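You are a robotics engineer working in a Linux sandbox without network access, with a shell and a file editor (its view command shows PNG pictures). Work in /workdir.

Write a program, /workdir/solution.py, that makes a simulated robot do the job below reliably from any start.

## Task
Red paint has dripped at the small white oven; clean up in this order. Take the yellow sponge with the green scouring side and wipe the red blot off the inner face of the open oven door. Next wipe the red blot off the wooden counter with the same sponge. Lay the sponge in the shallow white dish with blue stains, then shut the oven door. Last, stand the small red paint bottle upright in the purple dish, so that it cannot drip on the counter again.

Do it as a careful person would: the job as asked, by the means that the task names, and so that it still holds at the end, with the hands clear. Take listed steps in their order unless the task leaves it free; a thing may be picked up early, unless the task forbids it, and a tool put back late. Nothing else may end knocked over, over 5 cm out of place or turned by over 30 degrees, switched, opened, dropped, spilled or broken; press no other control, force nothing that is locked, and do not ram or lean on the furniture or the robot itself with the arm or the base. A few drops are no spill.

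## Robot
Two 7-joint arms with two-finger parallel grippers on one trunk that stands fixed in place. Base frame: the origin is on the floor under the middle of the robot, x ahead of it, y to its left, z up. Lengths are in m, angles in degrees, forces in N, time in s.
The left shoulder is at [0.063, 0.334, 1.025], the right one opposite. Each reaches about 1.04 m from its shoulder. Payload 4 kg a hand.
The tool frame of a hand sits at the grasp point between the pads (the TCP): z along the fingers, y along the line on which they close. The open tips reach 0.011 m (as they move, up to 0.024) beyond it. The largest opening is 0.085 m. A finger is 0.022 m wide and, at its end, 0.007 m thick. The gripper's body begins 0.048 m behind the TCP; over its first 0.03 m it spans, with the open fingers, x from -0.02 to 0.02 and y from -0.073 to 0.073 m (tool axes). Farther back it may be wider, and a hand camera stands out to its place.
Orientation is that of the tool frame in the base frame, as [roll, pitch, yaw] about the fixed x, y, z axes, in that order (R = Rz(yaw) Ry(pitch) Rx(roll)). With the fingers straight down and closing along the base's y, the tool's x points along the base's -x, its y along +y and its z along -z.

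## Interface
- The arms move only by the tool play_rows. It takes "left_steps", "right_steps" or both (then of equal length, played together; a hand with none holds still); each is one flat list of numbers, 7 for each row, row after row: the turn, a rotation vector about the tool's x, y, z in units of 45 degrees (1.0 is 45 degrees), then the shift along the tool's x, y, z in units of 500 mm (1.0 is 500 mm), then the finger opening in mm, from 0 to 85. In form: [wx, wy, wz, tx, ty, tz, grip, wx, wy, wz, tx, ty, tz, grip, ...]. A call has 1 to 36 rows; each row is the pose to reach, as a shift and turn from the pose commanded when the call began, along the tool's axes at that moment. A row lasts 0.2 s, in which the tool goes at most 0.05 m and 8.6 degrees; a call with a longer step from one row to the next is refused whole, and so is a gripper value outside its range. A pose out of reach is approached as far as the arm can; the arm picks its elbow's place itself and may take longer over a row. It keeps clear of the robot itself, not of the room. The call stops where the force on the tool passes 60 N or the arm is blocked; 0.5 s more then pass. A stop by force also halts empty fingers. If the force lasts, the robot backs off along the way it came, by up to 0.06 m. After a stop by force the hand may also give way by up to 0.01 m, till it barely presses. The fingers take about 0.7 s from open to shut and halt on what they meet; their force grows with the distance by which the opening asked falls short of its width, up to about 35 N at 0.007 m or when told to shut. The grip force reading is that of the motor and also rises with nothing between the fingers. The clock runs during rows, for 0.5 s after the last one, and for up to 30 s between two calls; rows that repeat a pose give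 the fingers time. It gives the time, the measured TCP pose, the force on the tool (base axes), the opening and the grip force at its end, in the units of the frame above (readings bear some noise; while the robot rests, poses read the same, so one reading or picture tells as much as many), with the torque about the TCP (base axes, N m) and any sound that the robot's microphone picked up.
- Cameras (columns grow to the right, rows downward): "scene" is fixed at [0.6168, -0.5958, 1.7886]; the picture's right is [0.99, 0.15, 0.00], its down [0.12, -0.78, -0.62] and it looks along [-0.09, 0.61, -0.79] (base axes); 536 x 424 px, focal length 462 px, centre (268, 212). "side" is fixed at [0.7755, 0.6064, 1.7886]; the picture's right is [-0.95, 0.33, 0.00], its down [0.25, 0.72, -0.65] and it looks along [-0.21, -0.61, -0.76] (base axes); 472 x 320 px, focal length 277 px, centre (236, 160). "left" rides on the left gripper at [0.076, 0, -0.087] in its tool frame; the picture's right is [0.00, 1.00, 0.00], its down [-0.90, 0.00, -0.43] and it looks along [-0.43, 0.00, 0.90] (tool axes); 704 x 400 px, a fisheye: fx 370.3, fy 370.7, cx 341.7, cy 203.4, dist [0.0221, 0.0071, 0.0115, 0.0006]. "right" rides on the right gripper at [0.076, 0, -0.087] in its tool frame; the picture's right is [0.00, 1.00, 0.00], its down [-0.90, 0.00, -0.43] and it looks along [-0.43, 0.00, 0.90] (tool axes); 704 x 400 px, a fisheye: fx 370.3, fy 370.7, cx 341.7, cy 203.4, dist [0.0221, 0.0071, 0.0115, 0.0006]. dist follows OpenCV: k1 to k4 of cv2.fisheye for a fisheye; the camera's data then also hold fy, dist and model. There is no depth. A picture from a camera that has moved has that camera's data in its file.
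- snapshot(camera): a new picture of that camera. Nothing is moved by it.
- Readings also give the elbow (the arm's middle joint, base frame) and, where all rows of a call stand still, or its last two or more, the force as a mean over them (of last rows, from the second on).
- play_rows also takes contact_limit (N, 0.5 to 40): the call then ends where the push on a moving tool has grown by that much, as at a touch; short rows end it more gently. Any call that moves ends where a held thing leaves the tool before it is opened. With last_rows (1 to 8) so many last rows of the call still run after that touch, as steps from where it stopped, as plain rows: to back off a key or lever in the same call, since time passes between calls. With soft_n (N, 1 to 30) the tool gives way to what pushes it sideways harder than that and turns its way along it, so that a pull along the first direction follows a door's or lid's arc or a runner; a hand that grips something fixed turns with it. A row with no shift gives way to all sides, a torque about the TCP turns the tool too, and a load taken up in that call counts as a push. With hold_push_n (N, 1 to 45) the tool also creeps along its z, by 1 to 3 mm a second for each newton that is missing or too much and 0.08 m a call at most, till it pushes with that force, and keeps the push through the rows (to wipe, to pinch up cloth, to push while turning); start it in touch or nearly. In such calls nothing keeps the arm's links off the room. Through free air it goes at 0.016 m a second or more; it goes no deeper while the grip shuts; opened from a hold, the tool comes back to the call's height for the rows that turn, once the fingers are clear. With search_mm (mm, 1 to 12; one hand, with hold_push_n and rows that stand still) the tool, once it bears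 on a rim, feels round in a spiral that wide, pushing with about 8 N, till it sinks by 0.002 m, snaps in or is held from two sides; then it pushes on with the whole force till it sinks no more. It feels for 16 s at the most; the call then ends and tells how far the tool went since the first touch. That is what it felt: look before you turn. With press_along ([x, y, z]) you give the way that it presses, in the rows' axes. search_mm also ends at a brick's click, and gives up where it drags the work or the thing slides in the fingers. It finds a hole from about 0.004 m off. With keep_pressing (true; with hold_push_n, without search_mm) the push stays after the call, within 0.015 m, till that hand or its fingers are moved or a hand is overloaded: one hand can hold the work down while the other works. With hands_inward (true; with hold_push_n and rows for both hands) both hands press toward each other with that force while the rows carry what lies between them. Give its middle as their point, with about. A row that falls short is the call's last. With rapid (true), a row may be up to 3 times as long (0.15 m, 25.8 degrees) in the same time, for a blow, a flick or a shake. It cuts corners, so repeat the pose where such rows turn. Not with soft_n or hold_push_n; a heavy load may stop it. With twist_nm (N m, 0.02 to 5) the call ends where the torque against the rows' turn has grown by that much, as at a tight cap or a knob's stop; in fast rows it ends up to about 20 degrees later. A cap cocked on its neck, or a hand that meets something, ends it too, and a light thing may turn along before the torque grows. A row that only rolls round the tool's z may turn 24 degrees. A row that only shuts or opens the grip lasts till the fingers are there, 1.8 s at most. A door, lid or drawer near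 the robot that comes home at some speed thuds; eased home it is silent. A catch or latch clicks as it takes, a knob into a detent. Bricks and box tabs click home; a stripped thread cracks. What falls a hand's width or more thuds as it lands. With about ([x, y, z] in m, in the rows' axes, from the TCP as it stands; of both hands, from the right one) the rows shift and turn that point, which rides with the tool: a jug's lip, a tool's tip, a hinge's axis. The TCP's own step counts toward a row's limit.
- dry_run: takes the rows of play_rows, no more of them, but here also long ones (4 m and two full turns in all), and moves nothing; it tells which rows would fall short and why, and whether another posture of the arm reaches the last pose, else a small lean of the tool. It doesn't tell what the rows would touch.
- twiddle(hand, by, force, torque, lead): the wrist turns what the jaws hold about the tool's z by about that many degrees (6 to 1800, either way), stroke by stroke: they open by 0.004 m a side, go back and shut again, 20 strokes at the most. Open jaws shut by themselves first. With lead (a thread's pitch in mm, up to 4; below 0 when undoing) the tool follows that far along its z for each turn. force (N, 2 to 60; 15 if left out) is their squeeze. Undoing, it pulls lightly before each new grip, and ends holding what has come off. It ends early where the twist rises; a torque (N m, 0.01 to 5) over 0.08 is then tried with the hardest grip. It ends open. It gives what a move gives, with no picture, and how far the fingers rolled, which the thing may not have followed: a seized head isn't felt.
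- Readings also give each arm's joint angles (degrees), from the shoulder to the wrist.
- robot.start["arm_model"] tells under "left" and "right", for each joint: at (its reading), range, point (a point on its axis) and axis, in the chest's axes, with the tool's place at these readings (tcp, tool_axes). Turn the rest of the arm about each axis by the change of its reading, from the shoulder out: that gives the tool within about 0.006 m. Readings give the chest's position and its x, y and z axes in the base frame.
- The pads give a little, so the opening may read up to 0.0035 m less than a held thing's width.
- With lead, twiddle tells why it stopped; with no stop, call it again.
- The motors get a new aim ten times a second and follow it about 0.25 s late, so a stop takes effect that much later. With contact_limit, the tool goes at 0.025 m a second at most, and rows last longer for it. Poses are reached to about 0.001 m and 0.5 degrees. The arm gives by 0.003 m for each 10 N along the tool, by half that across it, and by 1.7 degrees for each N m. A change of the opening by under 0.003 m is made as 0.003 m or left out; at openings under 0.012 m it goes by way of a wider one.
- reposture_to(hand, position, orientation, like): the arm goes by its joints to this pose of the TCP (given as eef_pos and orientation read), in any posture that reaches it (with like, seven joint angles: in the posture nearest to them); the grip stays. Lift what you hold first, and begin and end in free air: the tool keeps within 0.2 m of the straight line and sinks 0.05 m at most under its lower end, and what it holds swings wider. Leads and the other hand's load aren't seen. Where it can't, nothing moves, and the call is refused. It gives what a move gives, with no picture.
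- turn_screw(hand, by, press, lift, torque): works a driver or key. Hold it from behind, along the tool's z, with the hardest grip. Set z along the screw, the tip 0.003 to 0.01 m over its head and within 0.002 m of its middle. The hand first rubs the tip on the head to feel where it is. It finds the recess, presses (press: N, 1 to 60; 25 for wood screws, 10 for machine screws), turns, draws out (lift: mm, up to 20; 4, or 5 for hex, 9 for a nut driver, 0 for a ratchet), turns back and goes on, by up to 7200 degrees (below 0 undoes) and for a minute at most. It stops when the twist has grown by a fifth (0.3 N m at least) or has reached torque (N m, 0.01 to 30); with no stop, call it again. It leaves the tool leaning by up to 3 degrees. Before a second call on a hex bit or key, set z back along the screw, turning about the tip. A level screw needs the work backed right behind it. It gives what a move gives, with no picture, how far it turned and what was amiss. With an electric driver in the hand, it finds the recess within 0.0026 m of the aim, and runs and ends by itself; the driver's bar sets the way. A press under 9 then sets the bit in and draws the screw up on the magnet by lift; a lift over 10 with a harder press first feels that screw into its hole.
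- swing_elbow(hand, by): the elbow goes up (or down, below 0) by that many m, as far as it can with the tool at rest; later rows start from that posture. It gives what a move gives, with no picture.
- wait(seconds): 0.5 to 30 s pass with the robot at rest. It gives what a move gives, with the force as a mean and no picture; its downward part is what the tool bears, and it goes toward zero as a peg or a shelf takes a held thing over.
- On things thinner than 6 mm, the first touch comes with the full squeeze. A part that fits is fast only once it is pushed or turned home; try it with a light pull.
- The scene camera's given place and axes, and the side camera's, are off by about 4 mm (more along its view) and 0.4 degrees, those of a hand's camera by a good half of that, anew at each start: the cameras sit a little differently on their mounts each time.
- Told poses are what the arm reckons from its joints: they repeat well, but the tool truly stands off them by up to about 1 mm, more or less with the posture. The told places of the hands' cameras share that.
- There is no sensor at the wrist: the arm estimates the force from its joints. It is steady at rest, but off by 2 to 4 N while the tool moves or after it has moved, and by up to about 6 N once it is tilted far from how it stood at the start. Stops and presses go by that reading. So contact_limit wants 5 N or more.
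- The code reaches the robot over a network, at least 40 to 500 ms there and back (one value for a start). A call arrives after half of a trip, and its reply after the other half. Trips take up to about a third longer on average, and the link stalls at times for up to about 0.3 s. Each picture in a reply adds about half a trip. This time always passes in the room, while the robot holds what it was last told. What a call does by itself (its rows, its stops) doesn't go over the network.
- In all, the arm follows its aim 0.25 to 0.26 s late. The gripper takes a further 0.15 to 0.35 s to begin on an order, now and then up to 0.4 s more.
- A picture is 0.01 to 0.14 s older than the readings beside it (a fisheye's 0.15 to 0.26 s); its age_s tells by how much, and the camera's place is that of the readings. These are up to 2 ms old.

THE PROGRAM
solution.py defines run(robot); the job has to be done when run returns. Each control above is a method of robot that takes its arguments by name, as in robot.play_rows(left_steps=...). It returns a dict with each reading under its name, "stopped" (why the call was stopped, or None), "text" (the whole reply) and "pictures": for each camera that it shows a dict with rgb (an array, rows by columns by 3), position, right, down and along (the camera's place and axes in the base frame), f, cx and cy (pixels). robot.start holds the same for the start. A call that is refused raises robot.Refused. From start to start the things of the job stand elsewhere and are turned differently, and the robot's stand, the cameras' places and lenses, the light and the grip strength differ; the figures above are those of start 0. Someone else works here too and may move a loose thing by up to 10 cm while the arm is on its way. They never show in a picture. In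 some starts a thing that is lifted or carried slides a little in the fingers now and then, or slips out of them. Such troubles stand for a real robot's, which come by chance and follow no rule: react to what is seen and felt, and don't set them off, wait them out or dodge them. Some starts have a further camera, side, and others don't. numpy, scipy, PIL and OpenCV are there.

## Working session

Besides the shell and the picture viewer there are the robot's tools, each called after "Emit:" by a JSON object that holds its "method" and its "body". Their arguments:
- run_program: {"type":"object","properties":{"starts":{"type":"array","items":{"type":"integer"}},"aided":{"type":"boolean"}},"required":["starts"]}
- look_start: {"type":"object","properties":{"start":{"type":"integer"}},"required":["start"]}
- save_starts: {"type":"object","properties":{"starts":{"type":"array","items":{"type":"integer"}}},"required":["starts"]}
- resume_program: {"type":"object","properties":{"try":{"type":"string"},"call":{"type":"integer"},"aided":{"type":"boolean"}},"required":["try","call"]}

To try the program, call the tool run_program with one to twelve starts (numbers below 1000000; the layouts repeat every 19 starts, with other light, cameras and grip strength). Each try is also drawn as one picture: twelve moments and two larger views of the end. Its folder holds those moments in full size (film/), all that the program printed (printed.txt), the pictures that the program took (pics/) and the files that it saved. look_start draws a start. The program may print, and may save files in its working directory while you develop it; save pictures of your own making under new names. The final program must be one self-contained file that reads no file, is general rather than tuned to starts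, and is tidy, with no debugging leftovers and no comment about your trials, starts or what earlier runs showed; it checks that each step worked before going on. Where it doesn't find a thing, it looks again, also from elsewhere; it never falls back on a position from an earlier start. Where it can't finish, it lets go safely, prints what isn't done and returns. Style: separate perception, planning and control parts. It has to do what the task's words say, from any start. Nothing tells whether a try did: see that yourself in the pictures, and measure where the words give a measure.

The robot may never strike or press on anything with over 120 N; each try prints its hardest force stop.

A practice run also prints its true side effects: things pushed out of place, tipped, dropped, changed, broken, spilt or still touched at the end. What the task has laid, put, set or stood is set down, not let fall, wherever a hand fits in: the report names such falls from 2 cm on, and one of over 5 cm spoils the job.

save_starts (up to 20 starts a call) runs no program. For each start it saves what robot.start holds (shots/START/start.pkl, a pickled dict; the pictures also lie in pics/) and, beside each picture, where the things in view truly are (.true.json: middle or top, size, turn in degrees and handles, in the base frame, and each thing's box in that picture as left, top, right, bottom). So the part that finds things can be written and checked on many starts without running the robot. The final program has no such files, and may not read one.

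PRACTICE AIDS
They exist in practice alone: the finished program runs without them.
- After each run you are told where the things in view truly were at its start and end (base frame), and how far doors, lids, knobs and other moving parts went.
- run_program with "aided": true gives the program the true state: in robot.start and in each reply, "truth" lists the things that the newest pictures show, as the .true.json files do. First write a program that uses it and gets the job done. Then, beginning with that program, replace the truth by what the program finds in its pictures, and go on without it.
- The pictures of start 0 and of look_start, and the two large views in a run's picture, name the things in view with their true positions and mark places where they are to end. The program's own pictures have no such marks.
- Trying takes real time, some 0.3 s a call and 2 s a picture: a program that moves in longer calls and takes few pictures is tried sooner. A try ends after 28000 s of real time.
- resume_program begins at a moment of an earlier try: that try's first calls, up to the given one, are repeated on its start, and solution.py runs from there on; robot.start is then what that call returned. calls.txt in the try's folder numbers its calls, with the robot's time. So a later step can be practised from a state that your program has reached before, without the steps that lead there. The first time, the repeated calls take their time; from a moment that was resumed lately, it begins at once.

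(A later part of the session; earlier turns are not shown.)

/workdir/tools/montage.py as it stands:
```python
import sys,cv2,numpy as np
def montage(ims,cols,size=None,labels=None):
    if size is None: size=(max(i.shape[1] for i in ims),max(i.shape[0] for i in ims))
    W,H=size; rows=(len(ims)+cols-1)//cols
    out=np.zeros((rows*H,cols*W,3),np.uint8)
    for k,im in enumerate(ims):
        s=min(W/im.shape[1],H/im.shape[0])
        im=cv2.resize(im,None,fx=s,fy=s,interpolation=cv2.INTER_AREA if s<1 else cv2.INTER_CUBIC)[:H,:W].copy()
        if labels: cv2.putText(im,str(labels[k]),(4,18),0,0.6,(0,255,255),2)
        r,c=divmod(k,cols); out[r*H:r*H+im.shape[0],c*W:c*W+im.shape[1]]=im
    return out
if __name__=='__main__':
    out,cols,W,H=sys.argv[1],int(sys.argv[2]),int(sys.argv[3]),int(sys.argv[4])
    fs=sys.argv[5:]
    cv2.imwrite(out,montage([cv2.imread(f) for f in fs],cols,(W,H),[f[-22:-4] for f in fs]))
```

```bash
cd /workdir && cat src/p4.py; cat src/dbg.py; cat tools/build.sh; cat src/x2.py
```

```text
# ======================================================================================
# The job: each step looks, plans, acts and checks, and starts over after a mishap
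# ======================================================================================

WIPING_PUSH = 3.5


def retried(step):
    """After a mishap, draw the hands back and run the step again, up to a limit."""
    @functools.wraps(step)
    def run_step(job, *args):
        for _ in range(8):
            try:
                return step(job, *args)
            except Mishap as mishap:
                reason = str(mishap)
                print(f"Starting over: {reason}.")
                job.draw_back()
        raise Unfinished(reason)
    return run_step


class Job:
    def __init__(self, robot):
        self.robot = robot
        self.left, self.right = Arm(robot, "left"), Arm(robot, "right")
        self.fixed_cameras = [name for name in ("scene", "side") if name in robot.start["pictures"]]
        self.room = Room()
        self.blots = {}

    # ---- Getting about and looking ----

    def travel(self, arm, goal):
        arm.move(*plan_route(self.room, arm.pose, goal, arm.body), step=0.025 if arm.load else 0.035)

    def draw_back(self):
        for arm in (self.left, self.right):
            if arm.pose.p[2] < COUNTER_Z + 0.11:
                with contextlib.suppress(Mishap):
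                    arm.move(arm.pose.shifted(Z * HOVER) if arm.load else arm.pose * Pose(-Z * 0.07), step=0.02)

    def look(self, arm):
        """A view from a hand. It also tells how the hand's load sits now."""
        view = arm.look()
        if not arm.load:
            return view
        held = refit_held(view, arm.pose, arm.held)
        arm.load = replace(held, pose=arm.pose.inverse() * held.pose)
        return view.without(held.outline())

    def glance(self):
        """Let the idle left hand see whether a thing near the work has been moved."""
        room, view = self.room, self.left.look().without(self.right.pose(self.right.body))
        room.bottle = self.see_bottle(view) or room.bottle
        room.white, room.purple = (dish if still_there(view, dish) else find_dish(view, dish.height) or dish
                                   for dish in room.dishes)

    def views(self, arm, point, height):
        """Views of a place: from above it, then from the other cameras, then from higher up and from its sides."""
        def from_above(rise, sideways):
            back = 0.125 if arm.load else 0.06
            self.travel(arm, plan_vantage(self.room, arm.side, arm.body, point + Y * sideways, height + rise, back))
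            return self.look(arm)

        yield from_above(0, 0)
        yield (self.left if arm is self.right else self.right).look()
        for camera in self.fixed_cameras:
            yield View(self.robot.snapshot(camera=camera)["pictures"][camera])
        for sideways in (0, 0.12, -0.12):
            yield from_above(0.03 if arm.load else 0.1, sideways)

    def search(self, what, find, arm, point, height):
        for view in self.views(arm, np.asarray(point, float), height):
            found = find(view)
            if found:
                return found
        raise Unfinished(f"{what} is nowhere to be seen")

    def locate(self, what, find, arm, point, height):
        """Search for a thing; if it is not where it was, go there and look again."""
        for _ in range(3):
            thing = self.search(what, find, arm, point, height)
            if flat_distance(thing.middle, point) < 0.04:
                break
            point = thing.middle
        return thing

    def see_sponge(self, view):
        return find_sponge(view, self.room.door, self.room.dishes)

    def see_bottle(self, view):
        return find_bottle(view, self.room.door, self.room.dishes)

    def see_door_blot(self, view):
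        door = self.room.door
        return find_blot(view, door.face, lambda points: door.covers(points, 0.012))

    def see_counter_blot(self, view):
        room = self.room

        def on_counter(points):
            x, y, _ = np.moveaxis(room.door.hinge.local(points), -1, 0)
            return (x > -Door.LENGTH - 0.02) & (x < 0.03) & (y > Door.WIDTH / 2)

        return find_blot(view.without(room.bottle.outline(), room.purple.outline()), level(COUNTER_Z), on_counter)

    @retried
    def survey(self):
        room = self.room
        for arm in (self.left, self.right):
            arm.unfold(LOOKOUTS[arm.side])
        seen = {arm: arm.look() for arm in (self.left, self.right)}

        def sight(what, find, arm):
            return find(seen[arm]) or self.search(what, find, arm, LOOKOUTS[arm.side].p + X * 0.1, 0.25)

        room.door = sight("the open oven door", find_door, self.right)
        room.clutter = find_clutter(seen[self.left], room.door)
        room.white = sight("the white dish", lambda view: find_dish(view, Dish.WHITE_HEIGHT), self.right)
        room.purple = sight("the purple dish", lambda view: find_dish(view, Dish.PURPLE_HEIGHT), self.left)
        room.bottle = sight("the paint bottle", self.see_bottle, self.left)
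        room.sponge = sight("the sponge", self.see_sponge, self.right)
        self.blots["door"] = sight("the blot on the door", self.see_door_blot, self.right)
        self.blots["counter"] = sight("the blot on the counter", self.see_counter_blot, self.right)
        self.travel(self.left, LOOKOUTS["left"])

    # ---- The sponge ----

    def fetch_sponge(self):
        """Get the sponge into the right hand, unless it is there."""
        arm, room = self.right, self.room
        for _ in range(12):
            if arm.load:
                return
            arm.opening = WIDE
            room.sponge = self.locate("the sponge", self.see_sponge, arm,
                                      room.sponge.middle if room.sponge else arm.pose.p, 0.16)
            grasp = plan_sponge_grasp(room, room.sponge)
            if grasp:
                self.grip_sponge(grasp)
            else:
                self.drag_sponge()
        raise Unfinished("the sponge cannot be gripped")

    def drag_sponge(self):
        arm, room = self.right, self.room
        drag = plan_drag(room, room.sponge, self.blots.values()) or plan_drag(room, room.sponge, ())
        if not drag:
            raise Unfinished("the sponge is out of the fingers' reach")
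        hand, shift = drag
        arm.opening = SHUT
        self.travel(arm, hand.shifted(Z * HOVER))
        arm.move(hand, step=0.01)
        arm.move(hand.shifted(shift), step=0.005)
        arm.move(arm.pose.shifted(Z * HOVER), step=0.02)
        room.sponge = replace(room.sponge, pose=room.sponge.pose.shifted(shift))

    def grip_sponge(self, grasp):
        arm, room = self.right, self.room
        arm.opening = grasp.thing.size[1] + SPONGE_OPEN - Sponge.FLAT[1]
        self.travel(arm, grasp.hand.shifted(Z * HOVER))
        sponge = self.see_sponge(arm.look())
        fresh = sponge and plan_sponge_grasp(room, sponge, arm.pose)
        room.sponge = sponge or room.sponge
        if not fresh or not fresh.hand.is_near(grasp.hand, 0.015, 20):
            return
        arm.move(fresh.hand.shifted(Z * 0.035))
        if arm.feel(fresh.hand, 8):
            raise Mishap("the fingers met something beside the sponge")
        if not arm.take(fresh.thing, fresh.thing.size[1] * SPONGE_HOLD / Sponge.FLAT[1]):
            arm.release(SPONGE_OPEN)
            raise Mishap("the fingers missed the sponge")
        room.sponge = None
        free = arm.pose.shifted(fresh.slide + Z * 0.003)
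        arm.move(free, free.shifted(Z * 0.03), step=0.01)
        self.look(arm)

    @retried
    def inspect(self, blot, places):
        """The red marks on a grid of places round a blot."""
        self.fetch_sponge()
        arm = self.right
        middle = np.linalg.norm(places - blot.pose.p, axis=-1) < blot.radius + 0.015
        for pose in plan_inspections(self.room, blot.pose, arm.load):
            self.travel(arm, pose)
            view = self.look(arm)
            if not self.room.door.covers(blot.pose.p):
                self.glance()
            others = [thing.outline() for thing in (self.room.bottle, *self.room.dishes)]
            marks, seen = red_marks(view.without(*others), places)
            if seen[middle].mean() > 0.9:
                return marks
        raise Mishap("the place of the blot is hidden")

    @retried
    def scrub(self, spot):
        self.fetch_sponge()
        arm, normal = self.right, spot.R[:, 2]
        strokes = plan_strokes(self.room, spot, arm.load)
        if not strokes:
            raise Unfinished("the blot is out of reach")
        self.travel(arm, strokes[0].shifted(normal * 0.025))
        if not arm.feel(strokes[0].shifted(-normal * 0.02), 6):
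            raise Mishap("the sponge did not meet the surface")
        depth = normal * ((arm.pose.p - strokes[0].p) @ normal - 0.001)
        arm.rub([pose.shifted(depth) for pose in strokes], WIPING_PUSH, -normal)
        arm.move(strokes[0].shifted(normal * 0.04), step=0.02)

    def wipe(self, name):
        """Rub a blot, and then whatever is left of it, until the camera sees no paint there."""
        blot, door = self.blots[name], self.room.door
        places = grid(blot.pose, (-0.07, 0.07), (-0.085, 0.085), 0.0005)
        on_surface = door.covers(places, 0.012) if name == "door" else ~door.covers(places, -0.04)
        apart = np.linalg.norm(places - blot.pose.p, axis=-1) > blot.radius + 0.012
        marks = self.inspect(blot, places)
        old_marks = grow(marks & apart, 8)
        spot = blot.pose
        for _ in range(8):
            self.scrub(spot)
            paint = self.inspect(blot, places) & on_surface & ~old_marks
            if paint.sum() < 3:
                break
            spot = Pose(places[paint].mean(0), spot.R)
        else:
            if paint.sum() > 0.025 * (marks & ~apart).sum():
                raise Unfinished(f"paint is left on the {name}")
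            print(f"A speck of paint stays on the {name}.")
        del self.blots[name]

    def put_aside(self, arm):
        """Set the hand's load on a bare place of the counter."""
        opening = arm.gap + 0.03
        hand = plan_aside(self.room, arm.side, arm.pose, arm.load, opening)
        if not hand:
            raise Unfinished("there is no place to set down what the hand holds")
        self.travel(arm, hand.shifted(Z * 0.025))
        arm.feel(hand.shifted(-Z * 0.02), 5)
        self.let_go(arm, opening)

    def let_go(self, arm, opening):
        """Open the fingers, note where the thing now is, and draw the hand back along the fingers."""
        setattr(self.room, "sponge" if isinstance(arm.load, Sponge) else "bottle", arm.held)
        arm.release(opening)
        arm.move(arm.pose * Pose(-Z * 0.08), step=0.015)

    def locate_dish(self, arm, name):
        """Make sure that a dish is where it was, or find it anew; tells whether it has stayed."""
        dish = getattr(self.room, name)
        if still_there(self.look(arm), dish):
            return True
        found = self.search(f"the {name} dish", lambda view: find_dish(view, dish.height), arm, dish.centre, 0.17)
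        setattr(self.room, name, found)
        return flat_distance(found.centre, dish.centre) < 0.012

    def set_down(self, arm, name, opening):
        """Lower the hand's load into the middle of a dish until it touches, and let go there."""
        def setting():
            floor = getattr(self.room, name).centre + Z * Dish.FLOOR
            pose = plan_setting(self.room, arm.side, arm.pose, arm.load, floor, opening)
            if not pose:
                self.put_aside(arm)
                raise Mishap(f"the {name} dish is out of reach with this grip")
            return pose

        self.travel(arm, setting().shifted(Z * (getattr(self.room, name).height + 0.018)))
        if not self.locate_dish(arm, name):
            raise Mishap(f"the {name} dish has been moved")
        hand = setting()
        self.travel(arm, hand.shifted(Z * 0.022))
        if not arm.feel(hand.shifted(-Z * 0.02), 5) or arm.pose.p[2] > hand.p[2] + 0.02:
            raise Mishap(f"no touch on the floor of the {name} dish")
        self.let_go(arm, opening)

    @retried
    def lay_sponge(self):
        self.fetch_sponge()
        arm, room = self.right, self.room
        self.set_down(arm, "white", SPONGE_OPEN - 0.006)
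        room.sponge = self.locate("the sponge", self.see_sponge, arm, room.white.centre, 0.16)
        self.locate_dish(arm, "white")
        if flat_distance(room.sponge.middle, room.white.centre) > 0.02:
            raise Mishap("the sponge does not lie in the middle of the white dish")

    # ---- The door ----

    @retried
    def shut_door(self):
        """Lift the door by its corner with the fingertips, follow its arc, and press it home."""
        arm, door = self.right, self.room.door
        inward = door.hinge.R[:, 0]
        arm.opening = SHUT
        arc = [door_push(door, angle) for angle in np.linspace(Door.OPEN + 6, 10, 27)]
        self.travel(arm, arc[0].shifted(Z * 0.1 - inward * 0.05))
        arm.move(arc[0].shifted(-inward * 0.05), step=0.025)
        arm.move(*arc, step=0.013)
        clicked = arm.clicked
        for force in (10, 25, 40):
            arm.feel(door_push(door, -4), force)
            clicked = clicked or arm.clicked
            if clicked:
                break
        home = clicked or (door_push(door, 0).p - arm.pose.p) @ inward < 0.006
        arm.move(arm.pose.shifted(-inward * 0.12), step=0.02)
        arm.opening = WIDE
        arm.move(LOOKOUTS["right"])
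        open_door = find_door(arm.look())
        if not home or (open_door and flat_distance(open_door.hinge.p, door.hinge.p) < 0.03):
            raise Mishap("the oven door is not shut")
        self.room.door = replace(door, angle=0.0)

    # ---- The bottle ----

    def fetch_bottle(self):
        """Get the bottle into the left hand, unless it is there."""
        arm, room = self.left, self.room
        for _ in range(8):
            if arm.load:
                return
            arm.opening = BOTTLE_OPEN
            room.bottle = self.locate("the paint bottle", self.see_bottle, arm,
                                      room.bottle.middle if room.bottle else arm.pose.p, 0.19)
            grasp = plan_bottle_grasp(room, room.bottle)
            if not grasp:
                break
            self.grip_bottle(grasp)
        raise Unfinished("the paint bottle cannot be gripped")

    def grip_bottle(self, grasp):
        arm, room, planned = self.left, self.room, grasp.thing
        self.travel(arm, grasp.hand * Pose(-Z * 0.075))
        bottle = self.see_bottle(arm.look())
        room.bottle = bottle or room.bottle
        if not bottle or not bottle.pose.is_near(planned.pose, 0.01, 15):
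            return
        hand = bottle.pose * planned.pose.inverse() * grasp.hand
        arm.move(hand * Pose(-Z * 0.04), step=0.02)
        if arm.feel(hand, 10):
            raise Mishap("the fingers met something beside the paint bottle")
        if not arm.take(bottle, BOTTLE_HOLD):
            arm.release(BOTTLE_OPEN)
            raise Mishap("the fingers missed the paint bottle")
        room.bottle = None
        arm.move(arm.pose.shifted(Z * 0.02), step=0.01)
        self.look(arm)

    @retried
    def stand_bottle(self):
        self.fetch_bottle()
        arm, room = self.left, self.room
        self.set_down(arm, "purple", BOTTLE_OPEN)
        room.bottle = self.locate("the paint bottle", self.see_bottle, arm, room.purple.centre, 0.19)
        self.locate_dish(arm, "purple")
        if not room.bottle.upright or flat_distance(room.bottle.middle, room.purple.centre) > 0.025:
            raise Mishap("the paint bottle does not stand in the purple dish")

    # ---- The end ----

    def clear_hands(self):
        """Set down whatever is still held, and take both hands up and away."""
        for arm in (self.left, self.right):
            with contextlib.suppress(Mishap, Unfinished, self.robot.Refused):
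                if arm.load:
                    self.put_aside(arm)
                self.travel(arm, LOOKOUTS[arm.side])


def run(robot):
    job = Job(robot)
    steps = [("look over the counter", job.survey),
             ("wipe the oven door", lambda: job.wipe("door")),
             ("wipe the counter", lambda: job.wipe("counter")),
             ("lay the sponge in the white dish", job.lay_sponge),
             ("shut the oven door", job.shut_door),
             ("stand the paint bottle in the purple dish", job.stand_bottle)]
    for index, (name, step) in enumerate(steps):
        try:
            step()
        except (Unfinished, robot.Refused) as reason:
            print(f"Stopped: {reason}. Not done: {'; '.join(name for name, _ in steps[index:])}.")
            break
        print(f"Done: {name}.")
    job.clear_hands()


# ---- development logging ----
import pickle, time
LOG = {"t": 0, "n": 0}
def _fmt(x):
    if isinstance(x, (Sponge, Bottle)):
        R = x.pose.R
        return "%s(%s yaw %.0f up %s%s)" % (type(x).__name__, x.pose.p.round(3).tolist(), bearing(R[:, 0] if abs(R[2, 2]) > 0.5 else R[:, 2]), R[:, 2].round(2).tolist(), " h%.0f" % (x.size[2] * 1000) if isinstance(x, Sponge) else "")
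    if isinstance(x, Dish): return "Dish(%s %.3f)" % (x.centre[:2].round(3).tolist(), x.height)
    if isinstance(x, Door): return "Door(%s %.1f)" % (x.hinge.p[:2].round(3).tolist(), bearing(x.hinge.R[:, 0]))
    if isinstance(x, Blot): return "Blot(%s %.3f)" % (x.pose.p.round(3).tolist(), x.radius)
    if isinstance(x, Pose): return "Pose(%s h%.0f l%.0f)" % (x.p.round(3).tolist(), bearing(x.R[:, 1]) + 90, math.degrees(math.acos(-x.R[2, 2])))
    if isinstance(x, Grasp): return "Grasp(%s slide %.3f clear %.3f)" % (_fmt(x.hand), np.linalg.norm(x.slide), x.clearance)
    if isinstance(x, np.ndarray): return str(x.round(3).tolist())
    if isinstance(x, tuple): return " ".join(map(_fmt, x))
    if isinstance(x, list): return _fmt(x[0]) + ".." + _fmt(x[min(5, len(x) - 1)])
    return str(x)
_file = open("log.txt", "w") if __name__ != "final" else None
def _log(*a):
    print("#%d t%.1f" % (LOG["n"], LOG["t"]), *a, file=_file, flush=True)
def _wrap(name, fmt=_fmt):
    f = globals()[name]
    depth = [0]
    def g(*a, **k):
        t0 = time.process_time()
        LOG["depth"] = LOG.get("depth", 0) + 1
        try:
            r = f(*a, **k)
        finally:
            LOG["depth"] -= 1
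        if LOG["depth"] == 0:
            _log(name, fmt(r) if fmt.__code__.co_argcount == 1 else fmt(r, a), "cpu %.1f" % (time.process_time() - t0))
        return r
    globals()[name] = g
for _n in "find_door find_sponge find_bottle find_dish find_blot plan_sponge_grasp plan_drag plan_strokes plan_setting plan_aside plan_bottle_grasp".split():
    _wrap(_n)
_wrap("red_marks", lambda r: "marks %d seen %.2f" % (r[0].sum(), r[1].mean()))
_wrap("refit_held", lambda r, a: "%s top %.2f gain %.2f %s" % ("SAME" if r is a[2] else "SLID", *DBG["gain"][:2], (DBG["gain"][2] * [1000, 1000, 1]).round().tolist()))
_wrap("still_there", lambda r: "%s %.2f" % (r, DBG["there"]))
_LAST = {}
def _truth(r):
    job = LOG.get("job")
    for t in r.get("truth", []):
        n, c = t["name"], np.array(t["centre"])
        if not any(w in n for w in ("sponge", "dish", "bottle", "barrel")) or c[1] > 0.6: continue
        arm = job and (job.right if "sponge" in n else job.left if "paint bottle" in n else None)
        if arm and arm.load:
            _log("HELD", n[-6:], "true-believed(tool mm)", ((c - arm.held.middle) @ arm.pose.R * 1000).round().tolist(), {k: v for k, v in t.items() if k in ("centre", "tilt", "top_z")})
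        elif n in _LAST and np.linalg.norm(c - _LAST[n]) > 0.006 and "door" not in n:
            _log("MOVED", n, _LAST[n].tolist(), {k: v for k, v in t.items() if k in ("centre", "tilt", "top_z")})
        _LAST[n] = c
_init = Job.__init__
def _init2(self, robot):
    _init(self, robot); LOG["job"] = self; _truth(robot.start)
Job.__init__ = _init2
class _Spy:
    def __init__(self, robot): self._r = robot
    def __getattr__(self, name):
        v = getattr(self._r, name)
        if name in ("start", "Refused"): return v
        def call(**k):
            r = v(**k); LOG["n"] += 1; LOG["t"] = r.get("t", LOG["t"])
            if name == "snapshot":
                _truth(r)
                return r
            side = k.get("hand") or ("left" if "left_steps" in k else "right")
            notes = [l for l in r["text"].split("\n") if not l.startswith(("left_", "right_", "chest", "t:")) and "joints allow" not in l]
            _log("  ", side[0], name[:4], len(k.get(side + "_steps", [])) // 7, {a: b for a, b in k.items() if a in ("contact_limit", "hold_push_n")} or "", r[side + "_eef_pos"], "F", r[side + "_contact_force"], "gap", r[side + "_finger_gap"], r[side + "_gripper_force"], "q", [round(q) for q in r[side + "_joint angles"]], *[n[:170] for n in notes])
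            return r
        return call
_run = run
def run(robot):
    _run(_Spy(robot))
#!/bin/bash
cd /workdir; cat src/p0.py src/p1.py src/p2.py src/p3.py src/p4.py > solution.py
[ "$1" = dbg ] && cat src/dbg.py >> solution.py
python3 -m py_compile solution.py && rm -rf __pycache__; wc -l solution.py

def run(robot):
    robot = _Spy(robot)
    robot.start.setdefault("pictures", {})
    job = Job(robot); arm = job.right
    job.room = Room(Door(Pose([0.787, -0.361, 0.922])), None, Dish(np.array([0.77, -0.1, 0.9]), 0.02), Dish(np.array([0.694, 0.106, 0.9]), 0.036))
    def tr():
        t = [t for t in robot.snapshot(camera="scene")["truth"] if t["name"] == "sponge"][0]
        return np.array(t["centre"]), t
    for tag, off, lean, depth, amp, n, pull in (("straight", -0.008, 25, 0.008, 0, 1, 0.03), ("back", 0.008, 0, 0.008, 0, 1, -0.012),
                                              ("straight0", 0.0, 25, 0.008, 0, 1, 0.03), ("back", 0.008, 0, 0.008, 0.012, 4, -0.02), ("zig mid", 0.0, 25, 0.008, 0.012, 4, 0.03),
                                              ("back", 0.008, 0, 0.008, 0.012, 4, -0.02), ("zig -8", -0.008, 25, 0.008, 0.012, 4, 0.03), ("back", 0.008, 0, 0.008, 0.012, 4, -0.02), ("shallow", -0.008, 25, 0.004, 0, 1, 0.03)):
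        c, t = tr()
        axes = rot(np.cross(Z, Y), lean) @ tool_axes(0, 12)
        hand = Pose(np.array([c[0], c[1] + off, 0.932 - depth]) - axes[:, 2] * tip_reach(SHUT), axes)
        cl = job.room.clearance([hand, hand.shifted(Y * pull)], hand_points(SHUT))
        print(tag, "clear %.3f" % cl)
        if cl < 0.002: continue
        arm.opening = SHUT
        job.travel(arm, hand.shifted(Z * HOVER))
        arm.move(hand, step=0.01)
        path = [hand.shifted(Y * pull * (i + 1) / n + X * amp * (-1) ** i) for i in range(n)] + [hand.shifted(Y * pull)]
        arm.move(*path, step=0.007)
        c1, t1 = tr()
        arm.move(arm.pose.shifted(Z * HOVER), step=0.02)
        c2, t2 = tr()
        print(tag, "held", ((c1 - c) * 1000).round(), t1["top_z"], "after", ((c2 - c) * 1000).round(), round(bearing(np.array(t2["corners"][0]) - t2["corners"][1])) % 90)
```

```bash
cd /workdir && cat runs/015_start58/log.txt | cut -c1-220; cat runs/015_start58/printed.txt; ls runs/015_start58/pics runs/015_start58/film
```

```text
#1 t8.0    l repo 0  [0.5401, 0.3401, 1.2298] F [-0.8, -0.3, 0.9] gap 0.0851 0.1 q [5, 0, 7, 81, -1, 66, 2]
#2 t17.8    r repo 0  [0.5397, -0.1802, 1.2299] F [-1.0, -1.5, 0.3] gap 0.0851 0.1 q [30, 5, 5, 76, 13, 70, -26]
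#4 t17.8 find_door Door([0.789, -0.312] 0.1) cpu 2.0
#4 t17.8 find_dish Dish([0.742, -0.01] 0.020) cpu 0.3
#4 t17.8 find_dish Dish([0.738, 0.219] 0.036) cpu 0.2
#4 t17.8 find_bottle Bottle([0.628, 0.178, 0.9] yaw 0 up [0.0, 0.0, 1.0]) cpu 0.2
#4 t17.8 find_sponge Sponge([0.582, -0.09, 0.9] yaw 10 up [0.0, 0.0, 1.0] h32) cpu 0.3
#4 t17.8 find_blot Blot([0.633, -0.309, 0.948] 0.025) cpu 0.2
#4 t17.8 find_blot Blot([0.614, 0.032, 0.9] 0.018) cpu 0.2
#5 t24.7    l play 4  [0.54, 0.3401, 1.2298] F [-1.4, -0.5, 2.7] gap 0.0851 0.0 q [5, 0, 7, 81, -1, 66, 2]
#6 t27.4    r play 9  [0.5222, -0.0898, 1.0597] F [-0.6, -1.7, 0.4] gap 0.0851 0.1 q [35, 13, -3, 96, 25, 49, -52]
#7 t27.4 find_sponge Sponge([0.58, -0.092, 0.9] yaw 12 up [0.0, 0.0, 1.0] h32) cpu 0.2
#7 t27.4 plan_sponge_grasp None cpu 0.0
#7 t27.4 plan_drag Pose([0.575, -0.082, 0.946] h0 l28) [0.04, 0.04, 0.0] cpu 0.9
#8 t32.9    r play 8  [0.5758, -0.0822, 0.9973] F [-0.4, -1.7, 1.0] gap 0.0 30.8 q [39, 42, 0, 60, 27, 85, -41]
#9 t35.2    r play 7  [0.5758, -0.0815, 0.9488] F [-0.9, -2.1, 6.5] gap 0.0 29.3 q [40, 44, 0, 66, 28, 78, -45]
#10 t38.8    r play 13  [0.6136, -0.0434, 0.9462] F [-3.4, -3.9, 7.2] gap 0.0 28.4 q [40, 52, 0, 49, 27, 86, -41]
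#11 t40.6    r play 4  [0.6141, -0.0417, 0.9939] F [0.4, -2.7, 0.5] gap 0.0 30.5 q [40, 51, 0, 42, 26, 93, -38]
#12 t44.2    r play 8  [0.5595, -0.0527, 1.06] F [0.1, -1.7, -0.4] gap 0.0851 0.0 q [37, 20, -2, 87, 25, 52, -51]
#13 t44.2 MOVED sponge [0.581, -0.093, 0.916] {'centre': [0.617, -0.057, 0.916], 'top_z': 0.932}
#13 t44.2 find_sponge Sponge([0.617, -0.056, 0.9] yaw 13 up [0.0, 0.0, 1.0] h32) cpu 0.2
#13 t44.2 plan_sponge_grasp Grasp(Pose([0.61, -0.058, 0.938] h13 l20) slide 0.000 clear 0.011) cpu 0.0
#14 t47.7    r play 6  [0.6104, -0.0576, 0.9871] F [-0.4, -1.3, -0.2] gap 0.0759 0.1 q [23, 32, -10, 79, 14, 52, -25]
#15 t47.7 find_sponge Sponge([0.62, -0.055, 0.9] yaw 8 up [0.0, 0.0, 1.0] h32) cpu 0.2
#15 t47.7 plan_sponge_grasp Grasp(Pose([0.61, -0.056, 0.936] h8 l30) slide 0.000 clear 0.009) cpu 0.0
#16 t50.3    r play 3  [0.6104, -0.0558, 0.972] F [-0.4, -2.2, -0.8] gap 0.0759 0.0 q [31, 28, -2, 92, 23, 34, -40]
#17 t53.0    r play 9 {'contact_limit': 8} [0.6095, -0.0566, 0.9359] F [-0.4, -2.8, 0.4] gap 0.0759 0.0 q [32, 30, 0, 95, 24, 28, -42]
#18 t55.4    r play 4  [0.6093, -0.0563, 0.9392] F [-2.6, -1.5, 4.5] gap 0.0414 6.0 q [32, 30, 0, 95, 24, 29, -42]
#19 t57.6    r play 6  [0.6092, -0.0563, 0.9693] F [-0.4, -2.1, -1.6] gap 0.0411 4.3 q [31, 28, -2, 92, 23, 34, -40]
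#20 t57.6 HELD sponge true-believed(tool mm) [-3.0, 0.0, 3.0] {'centre': [0.619, -0.055, 0.942], 'top_z': 0.961}
#20 t57.6 refit_held SAME top 1.05 gain 0.03 [2.0, -4.0, 2.0] cpu 0.0
#21 t63.4    r play 20  [0.6433, -0.435, 1.0381] F [-0.1, -0.5, -0.5] gap 0.0411 4.7 q [-17, 28, -8, 73, 1, 62, 10]
#22 t63.4 HELD sponge true-believed(tool mm) [-3.0, -1.0, 3.0] {'centre': [0.647, -0.434, 1.009], 'top_z': 1.035}
#22 t63.4 refit_held SAME top 1.03 gain 0.03 [1.0, -5.0, 7.0] cpu 0.0
#22 t63.4 red_marks marks 3153 seen 0.69 cpu 0.0
#22 t63.4 plan_strokes Pose([0.627, -0.309, 0.988] h0 l23)..Pose([0.611, -0.279, 0.99] h0 l23) cpu 0.1
#23 t67.1    r play 9  [0.6302, -0.3089, 1.0135] F [0.2, -0.8, -0.3] gap 0.0411 5.5 q [-3, 22, -7, 89, 6, 46, -6]
#24 t70.0    r play 12 {'contact_limit': 6} [0.6278, -0.3091, 0.9899] F [-0.1, -1.1, 3.2] gap 0.0414 6.3 q [-2, 23, -7, 93, 6, 41, -7] stopped in row 9 (right hand): the force on the tool changed by as much as was asked;
#25 t78.2    r play 36 {'hold_push_n': 3.5} [0.6111, -0.2915, 0.9918] F [0.7, -3.9, 3.0] gap 0.0414 6.1 q [1, 22, -6, 95, 7, 41, -10]
#26 t86.1    r play 35 {'hold_push_n': 3.5} [0.6279, -0.3086, 0.9895] F [1.9, -3.4, 3.4] gap 0.0414 6.2 q [-2, 23, -6, 93, 5, 41, -6]
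#27 t87.7    r play 3  [0.6311, -0.308, 1.0264] F [0.2, -2.3, 0.0] gap 0.0411 4.2 q [-2, 22, -6, 87, 5, 49, -6]
#28 t90.5    r play 9  [0.6445, -0.4338, 1.0373] F [-0.9, -0.7, 0.8] gap 0.0411 4.5 q [-16, 28, -6, 74, 0, 62, 11]
#29 t90.5 HELD sponge true-believed(tool mm) [-2.0, -0.0, 4.0] {'centre': [0.649, -0.434, 1.008], 'top_z': 1.033}
#29 t90.5 refit_held SAME top 0.98 gain 0.02 [1.0, -4.0, 6.0] cpu 0.0
#29 t90.5 red_marks marks 0 seen 0.67 cpu 0.0
#30 t95.7    r play 17  [0.6139, -0.0928, 1.0046] F [-1.2, -1.8, -0.5] gap 0.0411 5.3 q [28, 28, -1, 83, 16, 49, -38]
#31 t95.7 HELD sponge true-believed(tool mm) [-2.0, -0.0, 3.0] {'centre': [0.622, -0.093, 0.977], 'top_z': 0.998}
#31 t95.7 refit_held SAME top 1.06 gain 0.02 [1.0, -5.0, 6.0] cpu 0.0
#32 t95.7 HELD sponge true-believed(tool mm) [-2.0, -0.0, 3.0] {'centre': [0.622, -0.093, 0.977], 'top_z': 0.998}
#32 t95.7 find_bottle Bottle([0.628, 0.178, 0.9] yaw 0 up [0.0, 0.0, 1.0]) cpu 0.2
#32 t95.7 still_there True 0.93 cpu 0.0
#32 t95.7 still_there True 0.94 cpu 0.0
#32 t95.7 red_marks marks 1316 seen 0.64 cpu 0.0
#32 t95.7 plan_strokes Pose([0.603, 0.032, 0.939] h0 l30)..Pose([0.587, 0.05, 0.939] h0 l30) cpu 0.1
#33 t100.4    r play 9  [0.6031, 0.0321, 0.9643] F [0.3, -1.7, 0.3] gap 0.0411 4.7 q [46, 36, 5, 80, 24, 44, -57]
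#34 t103.3    r play 12 {'contact_limit': 6} [0.6034, 0.0321, 0.94] F [-1.1, -1.6, 2.9] gap 0.0414 5.7 q [46, 37, 6, 82, 25, 41, -58] stopped in row 10 (right hand): the force on the tool changed by as much as was asked;
#35 t111.5    r play 36 {'hold_push_n': 3.5} [0.6183, 0.0491, 0.9399] F [-2.4, -4.8, 2.8] gap 0.0414 5.6 q [47, 40, 6, 76, 24, 44, -57]
#36 t115.5    r play 15 {'hold_push_n': 3.5} [0.6045, 0.0312, 0.9397] F [2.0, -3.3, 3.3] gap 0.0414 5.4 q [47, 37, 7, 82, 24, 40, -58]
#37 t117.0    r play 3  [0.6013, 0.0341, 0.9774] F [-1.6, -2.0, -1.3] gap 0.0411 4.8 q [46, 35, 6, 78, 23, 46, -55]
#38 t119.8    r play 9  [0.6144, -0.0927, 1.005] F [0.2, -1.3, 0.2] gap 0.0411 4.7 q [29, 28, 1, 83, 15, 49, -36]
#39 t119.8 HELD sponge true-believed(tool mm) [-3.0, 0.0, 4.0] {'centre': [0.622, -0.093, 0.976], 'top_z': 0.997}
#39 t119.8 refit_held SAME top 1.06 gain 0.02 [2.0, -3.0, 1.0] cpu 0.0
#40 t119.8 HELD sponge true-believed(tool mm) [-3.0, 0.0, 4.0] {'centre': [0.622, -0.093, 0.976], 'top_z': 0.997}
#40 t119.8 find_bottle Bottle([0.628, 0.178, 0.9] yaw 0 up [0.0, 0.0, 1.0]) cpu 0.1
#40 t119.8 still_there True 0.93 cpu 0.0
#40 t119.8 still_there True 0.94 cpu 0.0
#40 t119.8 red_marks marks 118 seen 0.63 cpu 0.0
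#40 t119.8 plan_strokes Pose([0.618, 0.032, 0.939] h0 l30)..Pose([0.612, 0.05, 0.939] h0 l30) cpu 0.1
#41 t124.4    r play 9  [0.6178, 0.0322, 0.9633] F [-1.8, -1.9, -0.2] gap 0.0411 4.6 q [45, 37, 6, 77, 22, 45, -54]
#42 t127.2    r play 12 {'contact_limit': 6} [0.6185, 0.0321, 0.9413] F [-0.7, -1.3, 2.3] gap 0.0414 5.9 q [46, 38, 7, 79, 23, 41, -55] stopped in row 9 (right hand): the force on the tool changed by as much as was asked
#43 t135.4    r play 36 {'hold_push_n': 3.5} [0.6232, 0.0422, 0.9396] F [-0.8, -0.1, 2.9] gap 0.0414 5.6 q [46, 40, 8, 77, 22, 42, -55]
#44 t139.0    r play 13 {'hold_push_n': 3.5} [0.6198, 0.0285, 0.9402] F [0.0, -5.6, 3.4] gap 0.0414 6.3 q [46, 38, 8, 80, 22, 41, -55]
#45 t140.6    r play 3  [0.6166, 0.0347, 0.9764] F [0.2, -0.7, -0.6] gap 0.0411 4.6 q [46, 37, 7, 76, 21, 47, -53]
#46 t141.9    r play 2  [0.6182, 0.0323, 0.9799] F [-1.3, -1.0, -1.8] gap 0.0411 4.2 q [46, 36, 7, 76, 21, 46, -52]
#47 t144.7    r play 9  [0.6146, -0.0932, 1.0047] F [-1.4, -1.3, 0.2] gap 0.0411 5.0 q [30, 28, 2, 83, 14, 49, -35]
#48 t144.7 HELD sponge true-believed(tool mm) [-3.0, -0.0, 4.0] {'centre': [0.622, -0.093, 0.976], 'top_z': 0.997}
#48 t144.7 MOVED mixing dish [0.74, -0.011, 0.91] {'centre': [0.745, -0.015, 0.91], 'tilt': 0}
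#48 t144.7 refit_held SAME top 1.05 gain 0.02 [1.0, -4.0, 5.0] cpu 0.0
#49 t144.7 HELD sponge true-believed(tool mm) [-3.0, -0.0, 4.0] {'centre': [0.622, -0.093, 0.976], 'top_z': 0.997}
#49 t144.7 find_bottle Bottle([0.628, 0.178, 0.9] yaw 0 up [0.0, 0.0, 1.0]) cpu 0.1
#49 t144.7 still_there True 0.93 cpu 0.0
#49 t144.7 still_there True 0.94 cpu 0.0
#49 t144.7 red_marks marks 95 seen 0.64 cpu 0.0
#49 t144.7 plan_strokes Pose([0.621, 0.032, 0.939] h0 l30)..Pose([0.615, 0.05, 0.939] h0 l30) cpu 0.1
#50 t149.3    r play 9  [0.6204, 0.0319, 0.9639] F [-1.0, -1.6, 0.5] gap 0.0411 4.8 q [46, 37, 8, 77, 21, 44, -53]
#51 t152.3    r play 12 {'contact_limit': 6} [0.622, 0.0321, 0.9402] F [-1.5, -1.6, 2.6] gap 0.0414 5.6 q [46, 39, 8, 79, 21, 41, -54] stopped in row 10 (right hand): the force on the tool changed by as much as was asked
#52 t160.4    r play 36 {'hold_push_n': 3.5} [0.6263, 0.0393, 0.9394] F [-0.1, 0.0, 3.0] gap 0.0414 6.2 q [47, 40, 9, 77, 20, 42, -54]
#53 t162.4    r play 5 {'hold_push_n': 3.5} [0.6227, 0.027, 0.9395] F [1.1, -4.6, 4.0] gap 0.0414 5.8 q [47, 39, 9, 79, 21, 41, -54]
#54 t164.2    r play 4  [0.6191, 0.0338, 0.9771] F [0.0, -1.3, -1.4] gap 0.0411 4.8 q [46, 37, 8, 75, 19, 47, -51]
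#55 t167.0    r play 9  [0.6145, -0.0925, 1.0044] F [-0.9, -1.3, -0.6] gap 0.0411 4.9 q [31, 28, 3, 83, 13, 48, -35]
#56 t167.0 HELD sponge true-believed(tool mm) [-3.0, -1.0, 3.0] {'centre': [0.622, -0.092, 0.976], 'top_z': 0.997}
#56 t167.0 refit_held SAME top 1.07 gain 0.03 [2.0, -3.0, 1.0] cpu 0.0
#57 t167.0 HELD sponge true-believed(tool mm) [-3.0, -1.0, 3.0] {'centre': [0.622, -0.092, 0.976], 'top_z': 0.997}
#57 t167.0 find_bottle Bottle([0.628, 0.178, 0.9] yaw 0 up [0.0, 0.0, 1.0]) cpu 0.1
#57 t167.0 still_there True 0.93 cpu 0.0
#57 t167.0 still_there True 0.94 cpu 0.0
#57 t167.0 red_marks marks 88 seen 0.63 cpu 0.0
#57 t167.0 plan_strokes Pose([0.624, 0.031, 0.939] h0 l30)..Pose([0.618, 0.049, 0.939] h0 l30) cpu 0.1
#58 t171.7    r play 9  [0.6244, 0.0299, 0.9644] F [-0.4, -1.8, -0.2] gap 0.0411 4.4 q [46, 38, 8, 76, 19, 45, -51]
#59 t174.5    r play 12 {'contact_limit': 6} [0.6246, 0.0314, 0.9404] F [-0.8, -2.2, 2.0] gap 0.0414 5.5 q [46, 39, 9, 78, 20, 41, -53] stopped in row 10 (right hand): the force on the tool changed by as much as was aske
#60 t182.7    r play 36 {'hold_push_n': 3.5} [0.629, 0.0403, 0.9396] F [-1.1, -2.1, 2.7] gap 0.0414 6.4 q [47, 40, 10, 76, 20, 42, -53]
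#61 t186.3    r play 13 {'hold_push_n': 3.5} [0.6259, 0.0272, 0.9397] F [0.7, -4.3, 4.0] gap 0.0414 6.2 q [47, 39, 10, 79, 20, 41, -53]
#62 t187.9    r play 3  [0.6233, 0.0324, 0.9765] F [-0.2, -1.9, -0.8] gap 0.0411 4.8 q [46, 37, 9, 75, 18, 46, -50]
#63 t190.7    r play 9  [0.614, -0.0928, 1.0057] F [-1.4, -1.3, -1.0] gap 0.0411 4.7 q [32, 28, 4, 83, 12, 49, -34]
#64 t190.7 HELD sponge true-believed(tool mm) [-3.0, -0.0, 3.0] {'centre': [0.621, -0.093, 0.977], 'top_z': 0.999}
#64 t190.7 MOVED mixing dish [0.747, -0.017, 0.91] {'centre': [0.75, -0.024, 0.91], 'tilt': 0}
#64 t190.7 refit_held SAME top 1.08 gain 0.03 [2.0, -4.0, 2.0] cpu 0.0
#65 t190.7 HELD sponge true-believed(tool mm) [-3.0, -0.0, 3.0] {'centre': [0.621, -0.093, 0.977], 'top_z': 0.998}
#65 t190.7 find_bottle Bottle([0.628, 0.178, 0.9] yaw 0 up [0.0, 0.0, 1.0]) cpu 0.1
#65 t190.7 still_there True 0.58 cpu 0.0
#65 t190.7 still_there True 0.94 cpu 0.0
#65 t190.7 red_marks marks 0 seen 0.64 cpu 0.0
#65 t190.7 plan_setting Pose([0.731, -0.01, 0.943] h0 l30) cpu 0.1
#66 t195.2    r play 9  [0.7313, -0.0098, 0.9815] F [-1.4, -1.5, -0.4] gap 0.0411 4.9 q [34, 45, 6, 58, 13, 51, -37]
#67 t195.2 HELD sponge true-believed(tool mm) [-3.0, 0.0, 3.0] {'centre': [0.742, -0.01, 0.954], 'top_z': 0.973}
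#67 t195.2 refit_held SAME top 1.07 gain 0.03 [3.0, -4.0, -1.0] cpu 0.0
#67 t195.2 still_there False 0.33 cpu 0.0
#68 t198.8    r play 9  [0.6165, -0.01, 1.0701] F [0.5, -1.7, -0.7] gap 0.0411 4.8 q [43, 29, 8, 72, 16, 56, -43]
#69 t198.8 HELD sponge true-believed(tool mm) [-3.0, -0.0, 3.0] {'centre': [0.627, -0.01, 1.043], 'top_z': 1.062}
#69 t198.8 refit_held SAME top 1.09 gain 0.03 [2.0, -4.0, 2.0] cpu 0.0
#69 t198.8 find_dish Dish([0.753, -0.024] 0.020) cpu 0.2
#69 t198.8 plan_setting Pose([0.741, -0.023, 0.943] h0 l30) cpu 0.1
#70 t202.9    r play 10  [0.7415, -0.0243, 0.98] F [0.2, -2.3, -0.2] gap 0.0411 4.6 q [33, 46, 6, 57, 12, 52, -35]
#71 t202.9 HELD sponge true-believed(tool mm) [-2.0, -1.0, 3.0] {'centre': [0.752, -0.024, 0.953], 'top_z': 0.972}
#71 t202.9 refit_held SAME top 1.10 gain 0.03 [2.0, -6.0, 4.0] cpu 0.0
#71 t202.9 still_there True 0.56 cpu 0.0
#71 t202.9 plan_setting Pose([0.741, -0.023, 0.943] h0 l30) cpu 0.1
#72 t205.5    r play 4  [0.7408, -0.0233, 0.9659] F [-0.6, -1.3, -1.1] gap 0.0411 4.4 q [33, 46, 6, 58, 13, 50, -36]
#73 t208.1    r play 11 {'contact_limit': 5} [0.742, -0.0226, 0.9458] F [0.3, -1.9, 1.0] gap 0.0414 5.4 q [33, 47, 7, 61, 13, 46, -37] stopped in row 8 (right hand): the force on the tool changed by as much as was asked;
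#74 t210.4    r play 4  [0.7414, -0.0229, 0.9453] F [0.5, -1.8, -1.0] gap 0.0703 0.0 q [33, 47, 7, 61, 13, 46, -37]
#75 t212.8    r play 7  [0.701, -0.023, 1.0142] F [-0.5, -0.8, -1.3] gap 0.0703 0.1 q [36, 39, 7, 63, 13, 52, -37]
#76 t214.8    r play 5  [0.6925, -0.0234, 1.0596] F [-1.0, -2.3, -1.3] gap 0.0703 0.1 q [36, 37, 7, 59, 13, 59, -36]
#77 t214.8 MOVED sponge [0.752, -0.024, 0.953] {'centre': [0.751, -0.023, 0.923], 'top_z': 0.941}
#77 t214.8 find_sponge Sponge([0.75, -0.022, 0.907] yaw -178 up [0.0, 0.0, 1.0] h32) cpu 0.2
#78 t214.8 still_there True 0.72 cpu 0.0
#79 t220.6    r play 10  [0.4976, -0.1472, 1.0307] F [-0.4, -1.0, -0.1] gap 0.0 31.4 q [71, 13, 29, 114, 51, 44, -99]
#80 t222.8    r play 6  [0.4971, -0.1465, 0.9301] F [0.2, -2.6, 0.0] gap 0.0 31.6 q [72, 26, 33, 123, 64, 29, -120]
#81 t230.0    r play 31  [0.7214, -0.1468, 1.1452] F [-1.2, -2.8, -0.3] gap 0.0 31.1 q [39, 30, 17, 65, 28, 55, -56]
#82 t233.4    r play 14 {'contact_limit': 10} [0.757, -0.1467, 1.1483] F [-2.1, -3.2, -0.6] gap 0.0 30.8 q [35, 35, 16, 56, 25, 59, -52] heard: click stopped in row 12 (right hand): the force on the tool changed by as mu
#83 t235.8    r play 7  [0.6378, -0.1476, 1.148] F [1.0, -1.4, 0.8] gap 0.0 31.6 q [48, 20, 19, 80, 34, 55, -65]
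#84 t237.8    r play 5  [0.5398, -0.1796, 1.2307] F [-0.2, -1.9, 0.0] gap 0.0851 0.1 q [36, 5, 13, 76, 12, 69, -25]
#85 t237.8 find_door Door([0.997, -0.301] -0.1) cpu 1.6
#86 t243.6    l play 10  [0.5679, 0.1777, 1.0899] F [0.1, 2.1, 2.3] gap 0.0603 0.1 q [21, 11, -3, 94, 17, 48, -32]
#87 t243.6 find_bottle Bottle([0.628, 0.179, 0.9] yaw 0 up [0.0, 0.0, 1.0]) cpu 0.1
#87 t243.6 plan_bottle_grasp Grasp(Pose([0.623, 0.181, 0.969] h-30 l30) slide 0.000 clear 0.022) cpu 0.2
#88 t247.2    l play 8  [0.5913, 0.2005, 1.0334] F [0.9, -0.1, 2.4] gap 0.0603 0.0 q [-13, 18, -27, 97, -3, 38, 21]
#89 t247.2 find_bottle Bottle([0.628, 0.177, 0.9] yaw 0 up [0.0, 0.0, 1.0]) cpu 0.1
#90 t249.6    l play 3  [0.6059, 0.1893, 1.0035] F [-0.1, 0.8, 1.7] gap 0.0603 0.0 q [-9, 22, -25, 99, 0, 33, 18]
#91 t252.8    l play 11 {'contact_limit': 10} [0.6238, 0.1799, 0.9685] F [0.2, 1.1, 2.9] gap 0.0603 0.0 q [-7, 26, -23, 98, 2, 28, 17]
#92 t255.2    l play 4  [0.6236, 0.1797, 0.9688] F [-0.2, 0.9, 3.1] gap 0.0337 29.6 q [-7, 26, -23, 98, 2, 28, 17]
#93 t256.9    l play 4  [0.6236, 0.1799, 0.9894] F [0.6, -0.5, -0.9] gap 0.0337 29.4 q [-7, 25, -24, 96, 1, 32, 17]
#94 t256.9 HELD bottle true-believed(tool mm) [-3.0, 1.0, -1.0] {'centre': [0.625, 0.178, 0.969], 'tilt': 0}
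#94 t256.9 refit_held SAME top 0.82 gain 0.01 [0.0, 0.0, 1.0] cpu 0.0
#94 t256.9 plan_setting Pose([0.733, 0.222, 0.972] h-30 l30) cpu 0.0
#95 t260.7    l play 10  [0.7336, 0.2217, 1.0245] F [1.6, 0.5, 0.5] gap 0.0337 30.1 q [-9, 36, -22, 70, 2, 48, 23]
#96 t260.7 HELD bottle true-believed(tool mm) [-3.0, 1.0, -1.0] {'centre': [0.735, 0.22, 1.004], 'tilt': 0}
#96 t260.7 refit_held SAME top 0.83 gain 0.00 [0.0, -1.0, -1.0] cpu 0.0
#96 t260.7 still_there True 0.90 cpu 0.0
#96 t260.7 plan_setting Pose([0.733, 0.222, 0.972] h-30 l30) cpu 0.0
#97 t263.4    l play 5  [0.7328, 0.2221, 0.9936] F [0.1, 0.2, 0.9] gap 0.0337 29.8 q [-9, 37, -22, 74, 2, 43, 23]
#98 t266.0    l play 11 {'contact_limit': 5} [0.7331, 0.2221, 0.9728] F [1.6, -0.2, 3.3] gap 0.0337 29.5 q [-9, 38, -22, 76, 2, 40, 24] stopped in row 8 (left hand): the force on the tool changed by as much as was asked;
#99 t268.4    l play 4  [0.7322, 0.2226, 0.9728] F [1.6, 0.2, 3.3] gap 0.0603 0.0 q [-9, 38, -22, 76, 2, 40, 24]
#100 t270.7    l play 7  [0.6977, 0.2422, 1.042] F [3.1, -1.3, 1.4] gap 0.0603 0.0 q [-13, 31, -24, 77, 0, 47, 26]
#101 t273.3    l play 8  [0.6783, 0.2201, 1.0905] F [0.5, 0.0, 1.6] gap 0.0603 0.0 q [9, 24, -6, 76, 12, 52, -19]
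#102 t273.3 MOVED separated paint bottle [0.735, 0.22, 1.004] {'centre': [0.734, 0.221, 0.953], 'tilt': 0}
#102 t273.3 find_bottle Bottle([0.738, 0.223, 0.904] yaw 0 up [0.0, 0.0, 1.0]) cpu 0.1
#103 t273.3 still_there True 0.92 cpu 0.0
#104 t277.9    l play 10  [0.5394, 0.3397, 1.2294] F [0.0, -0.9, 1.9] gap 0.0603 0.1 q [-6, 1, -4, 81, -1, 67, 2]
#105 t279.6    r play 4  [0.5401, -0.1791, 1.229] F [-0.6, -1.1, 0.6] gap 0.0851 0.1 q [37, 5, 13, 76, 12, 70, -26]
Done: look over the counter.
Done: wipe the oven door.
Done: wipe the counter.
Starting over: the white dish has been moved.
Done: lay the sponge in the white dish.
Done: shut the oven door.
Done: stand the paint bottle in the purple dish.
runs/015_start58/film:
00_0s.png
01_25s.png
02_39s.png
03_55s.png
04_78s.png
05_103s.png
06_120s.png
07_145s.png
08_183s.png
09_221s.png
10_247s.png
11_280s.png

runs/015_start58/pics:
000_left.json
000_left.png
000_right.json
000_right.png
000_scene.json
000_scene.png
000_side.json
000_side.png
005_left.json
005_left.png
006_right.json
006_right.png
010_right.json
010_right.png
019_right.json
019_right.png
021_right.json
021_right.png
028_right.json
028_right.png
031_right.json
031_right.png
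041_right.json
041_right.png
044_right.json
044_right.png
045_left.json
045_left.png
055_right.json
055_right.png
056_left.json
056_left.png
067_right.json
067_right.png
068_left.json
068_left.png
076_right.json
076_right.png
077_left.json
077_left.png
086_right.json
086_right.png
087_left.json
087_left.png
090_right.json
090_right.png
092_right.json
092_right.png
094_right.json
094_right.png
101_right.json
101_right.png
102_right.json
102_right.png
111_right.json
111_right.png
113_left.json
113_left.png
116_left.json
116_left.png
121_left.json
121_left.png
124_left.json
124_left.png
130_left.json
130_left.png
131_left.json
131_left.png
```

```bash
cd /workdir && python3 tools/montage.py view/a.png 2 704 400 runs/015_start58/pics/{044,055,067,076,086}_right.png runs/015_start58/pics/056_left.png
```

```text
(no output)
```

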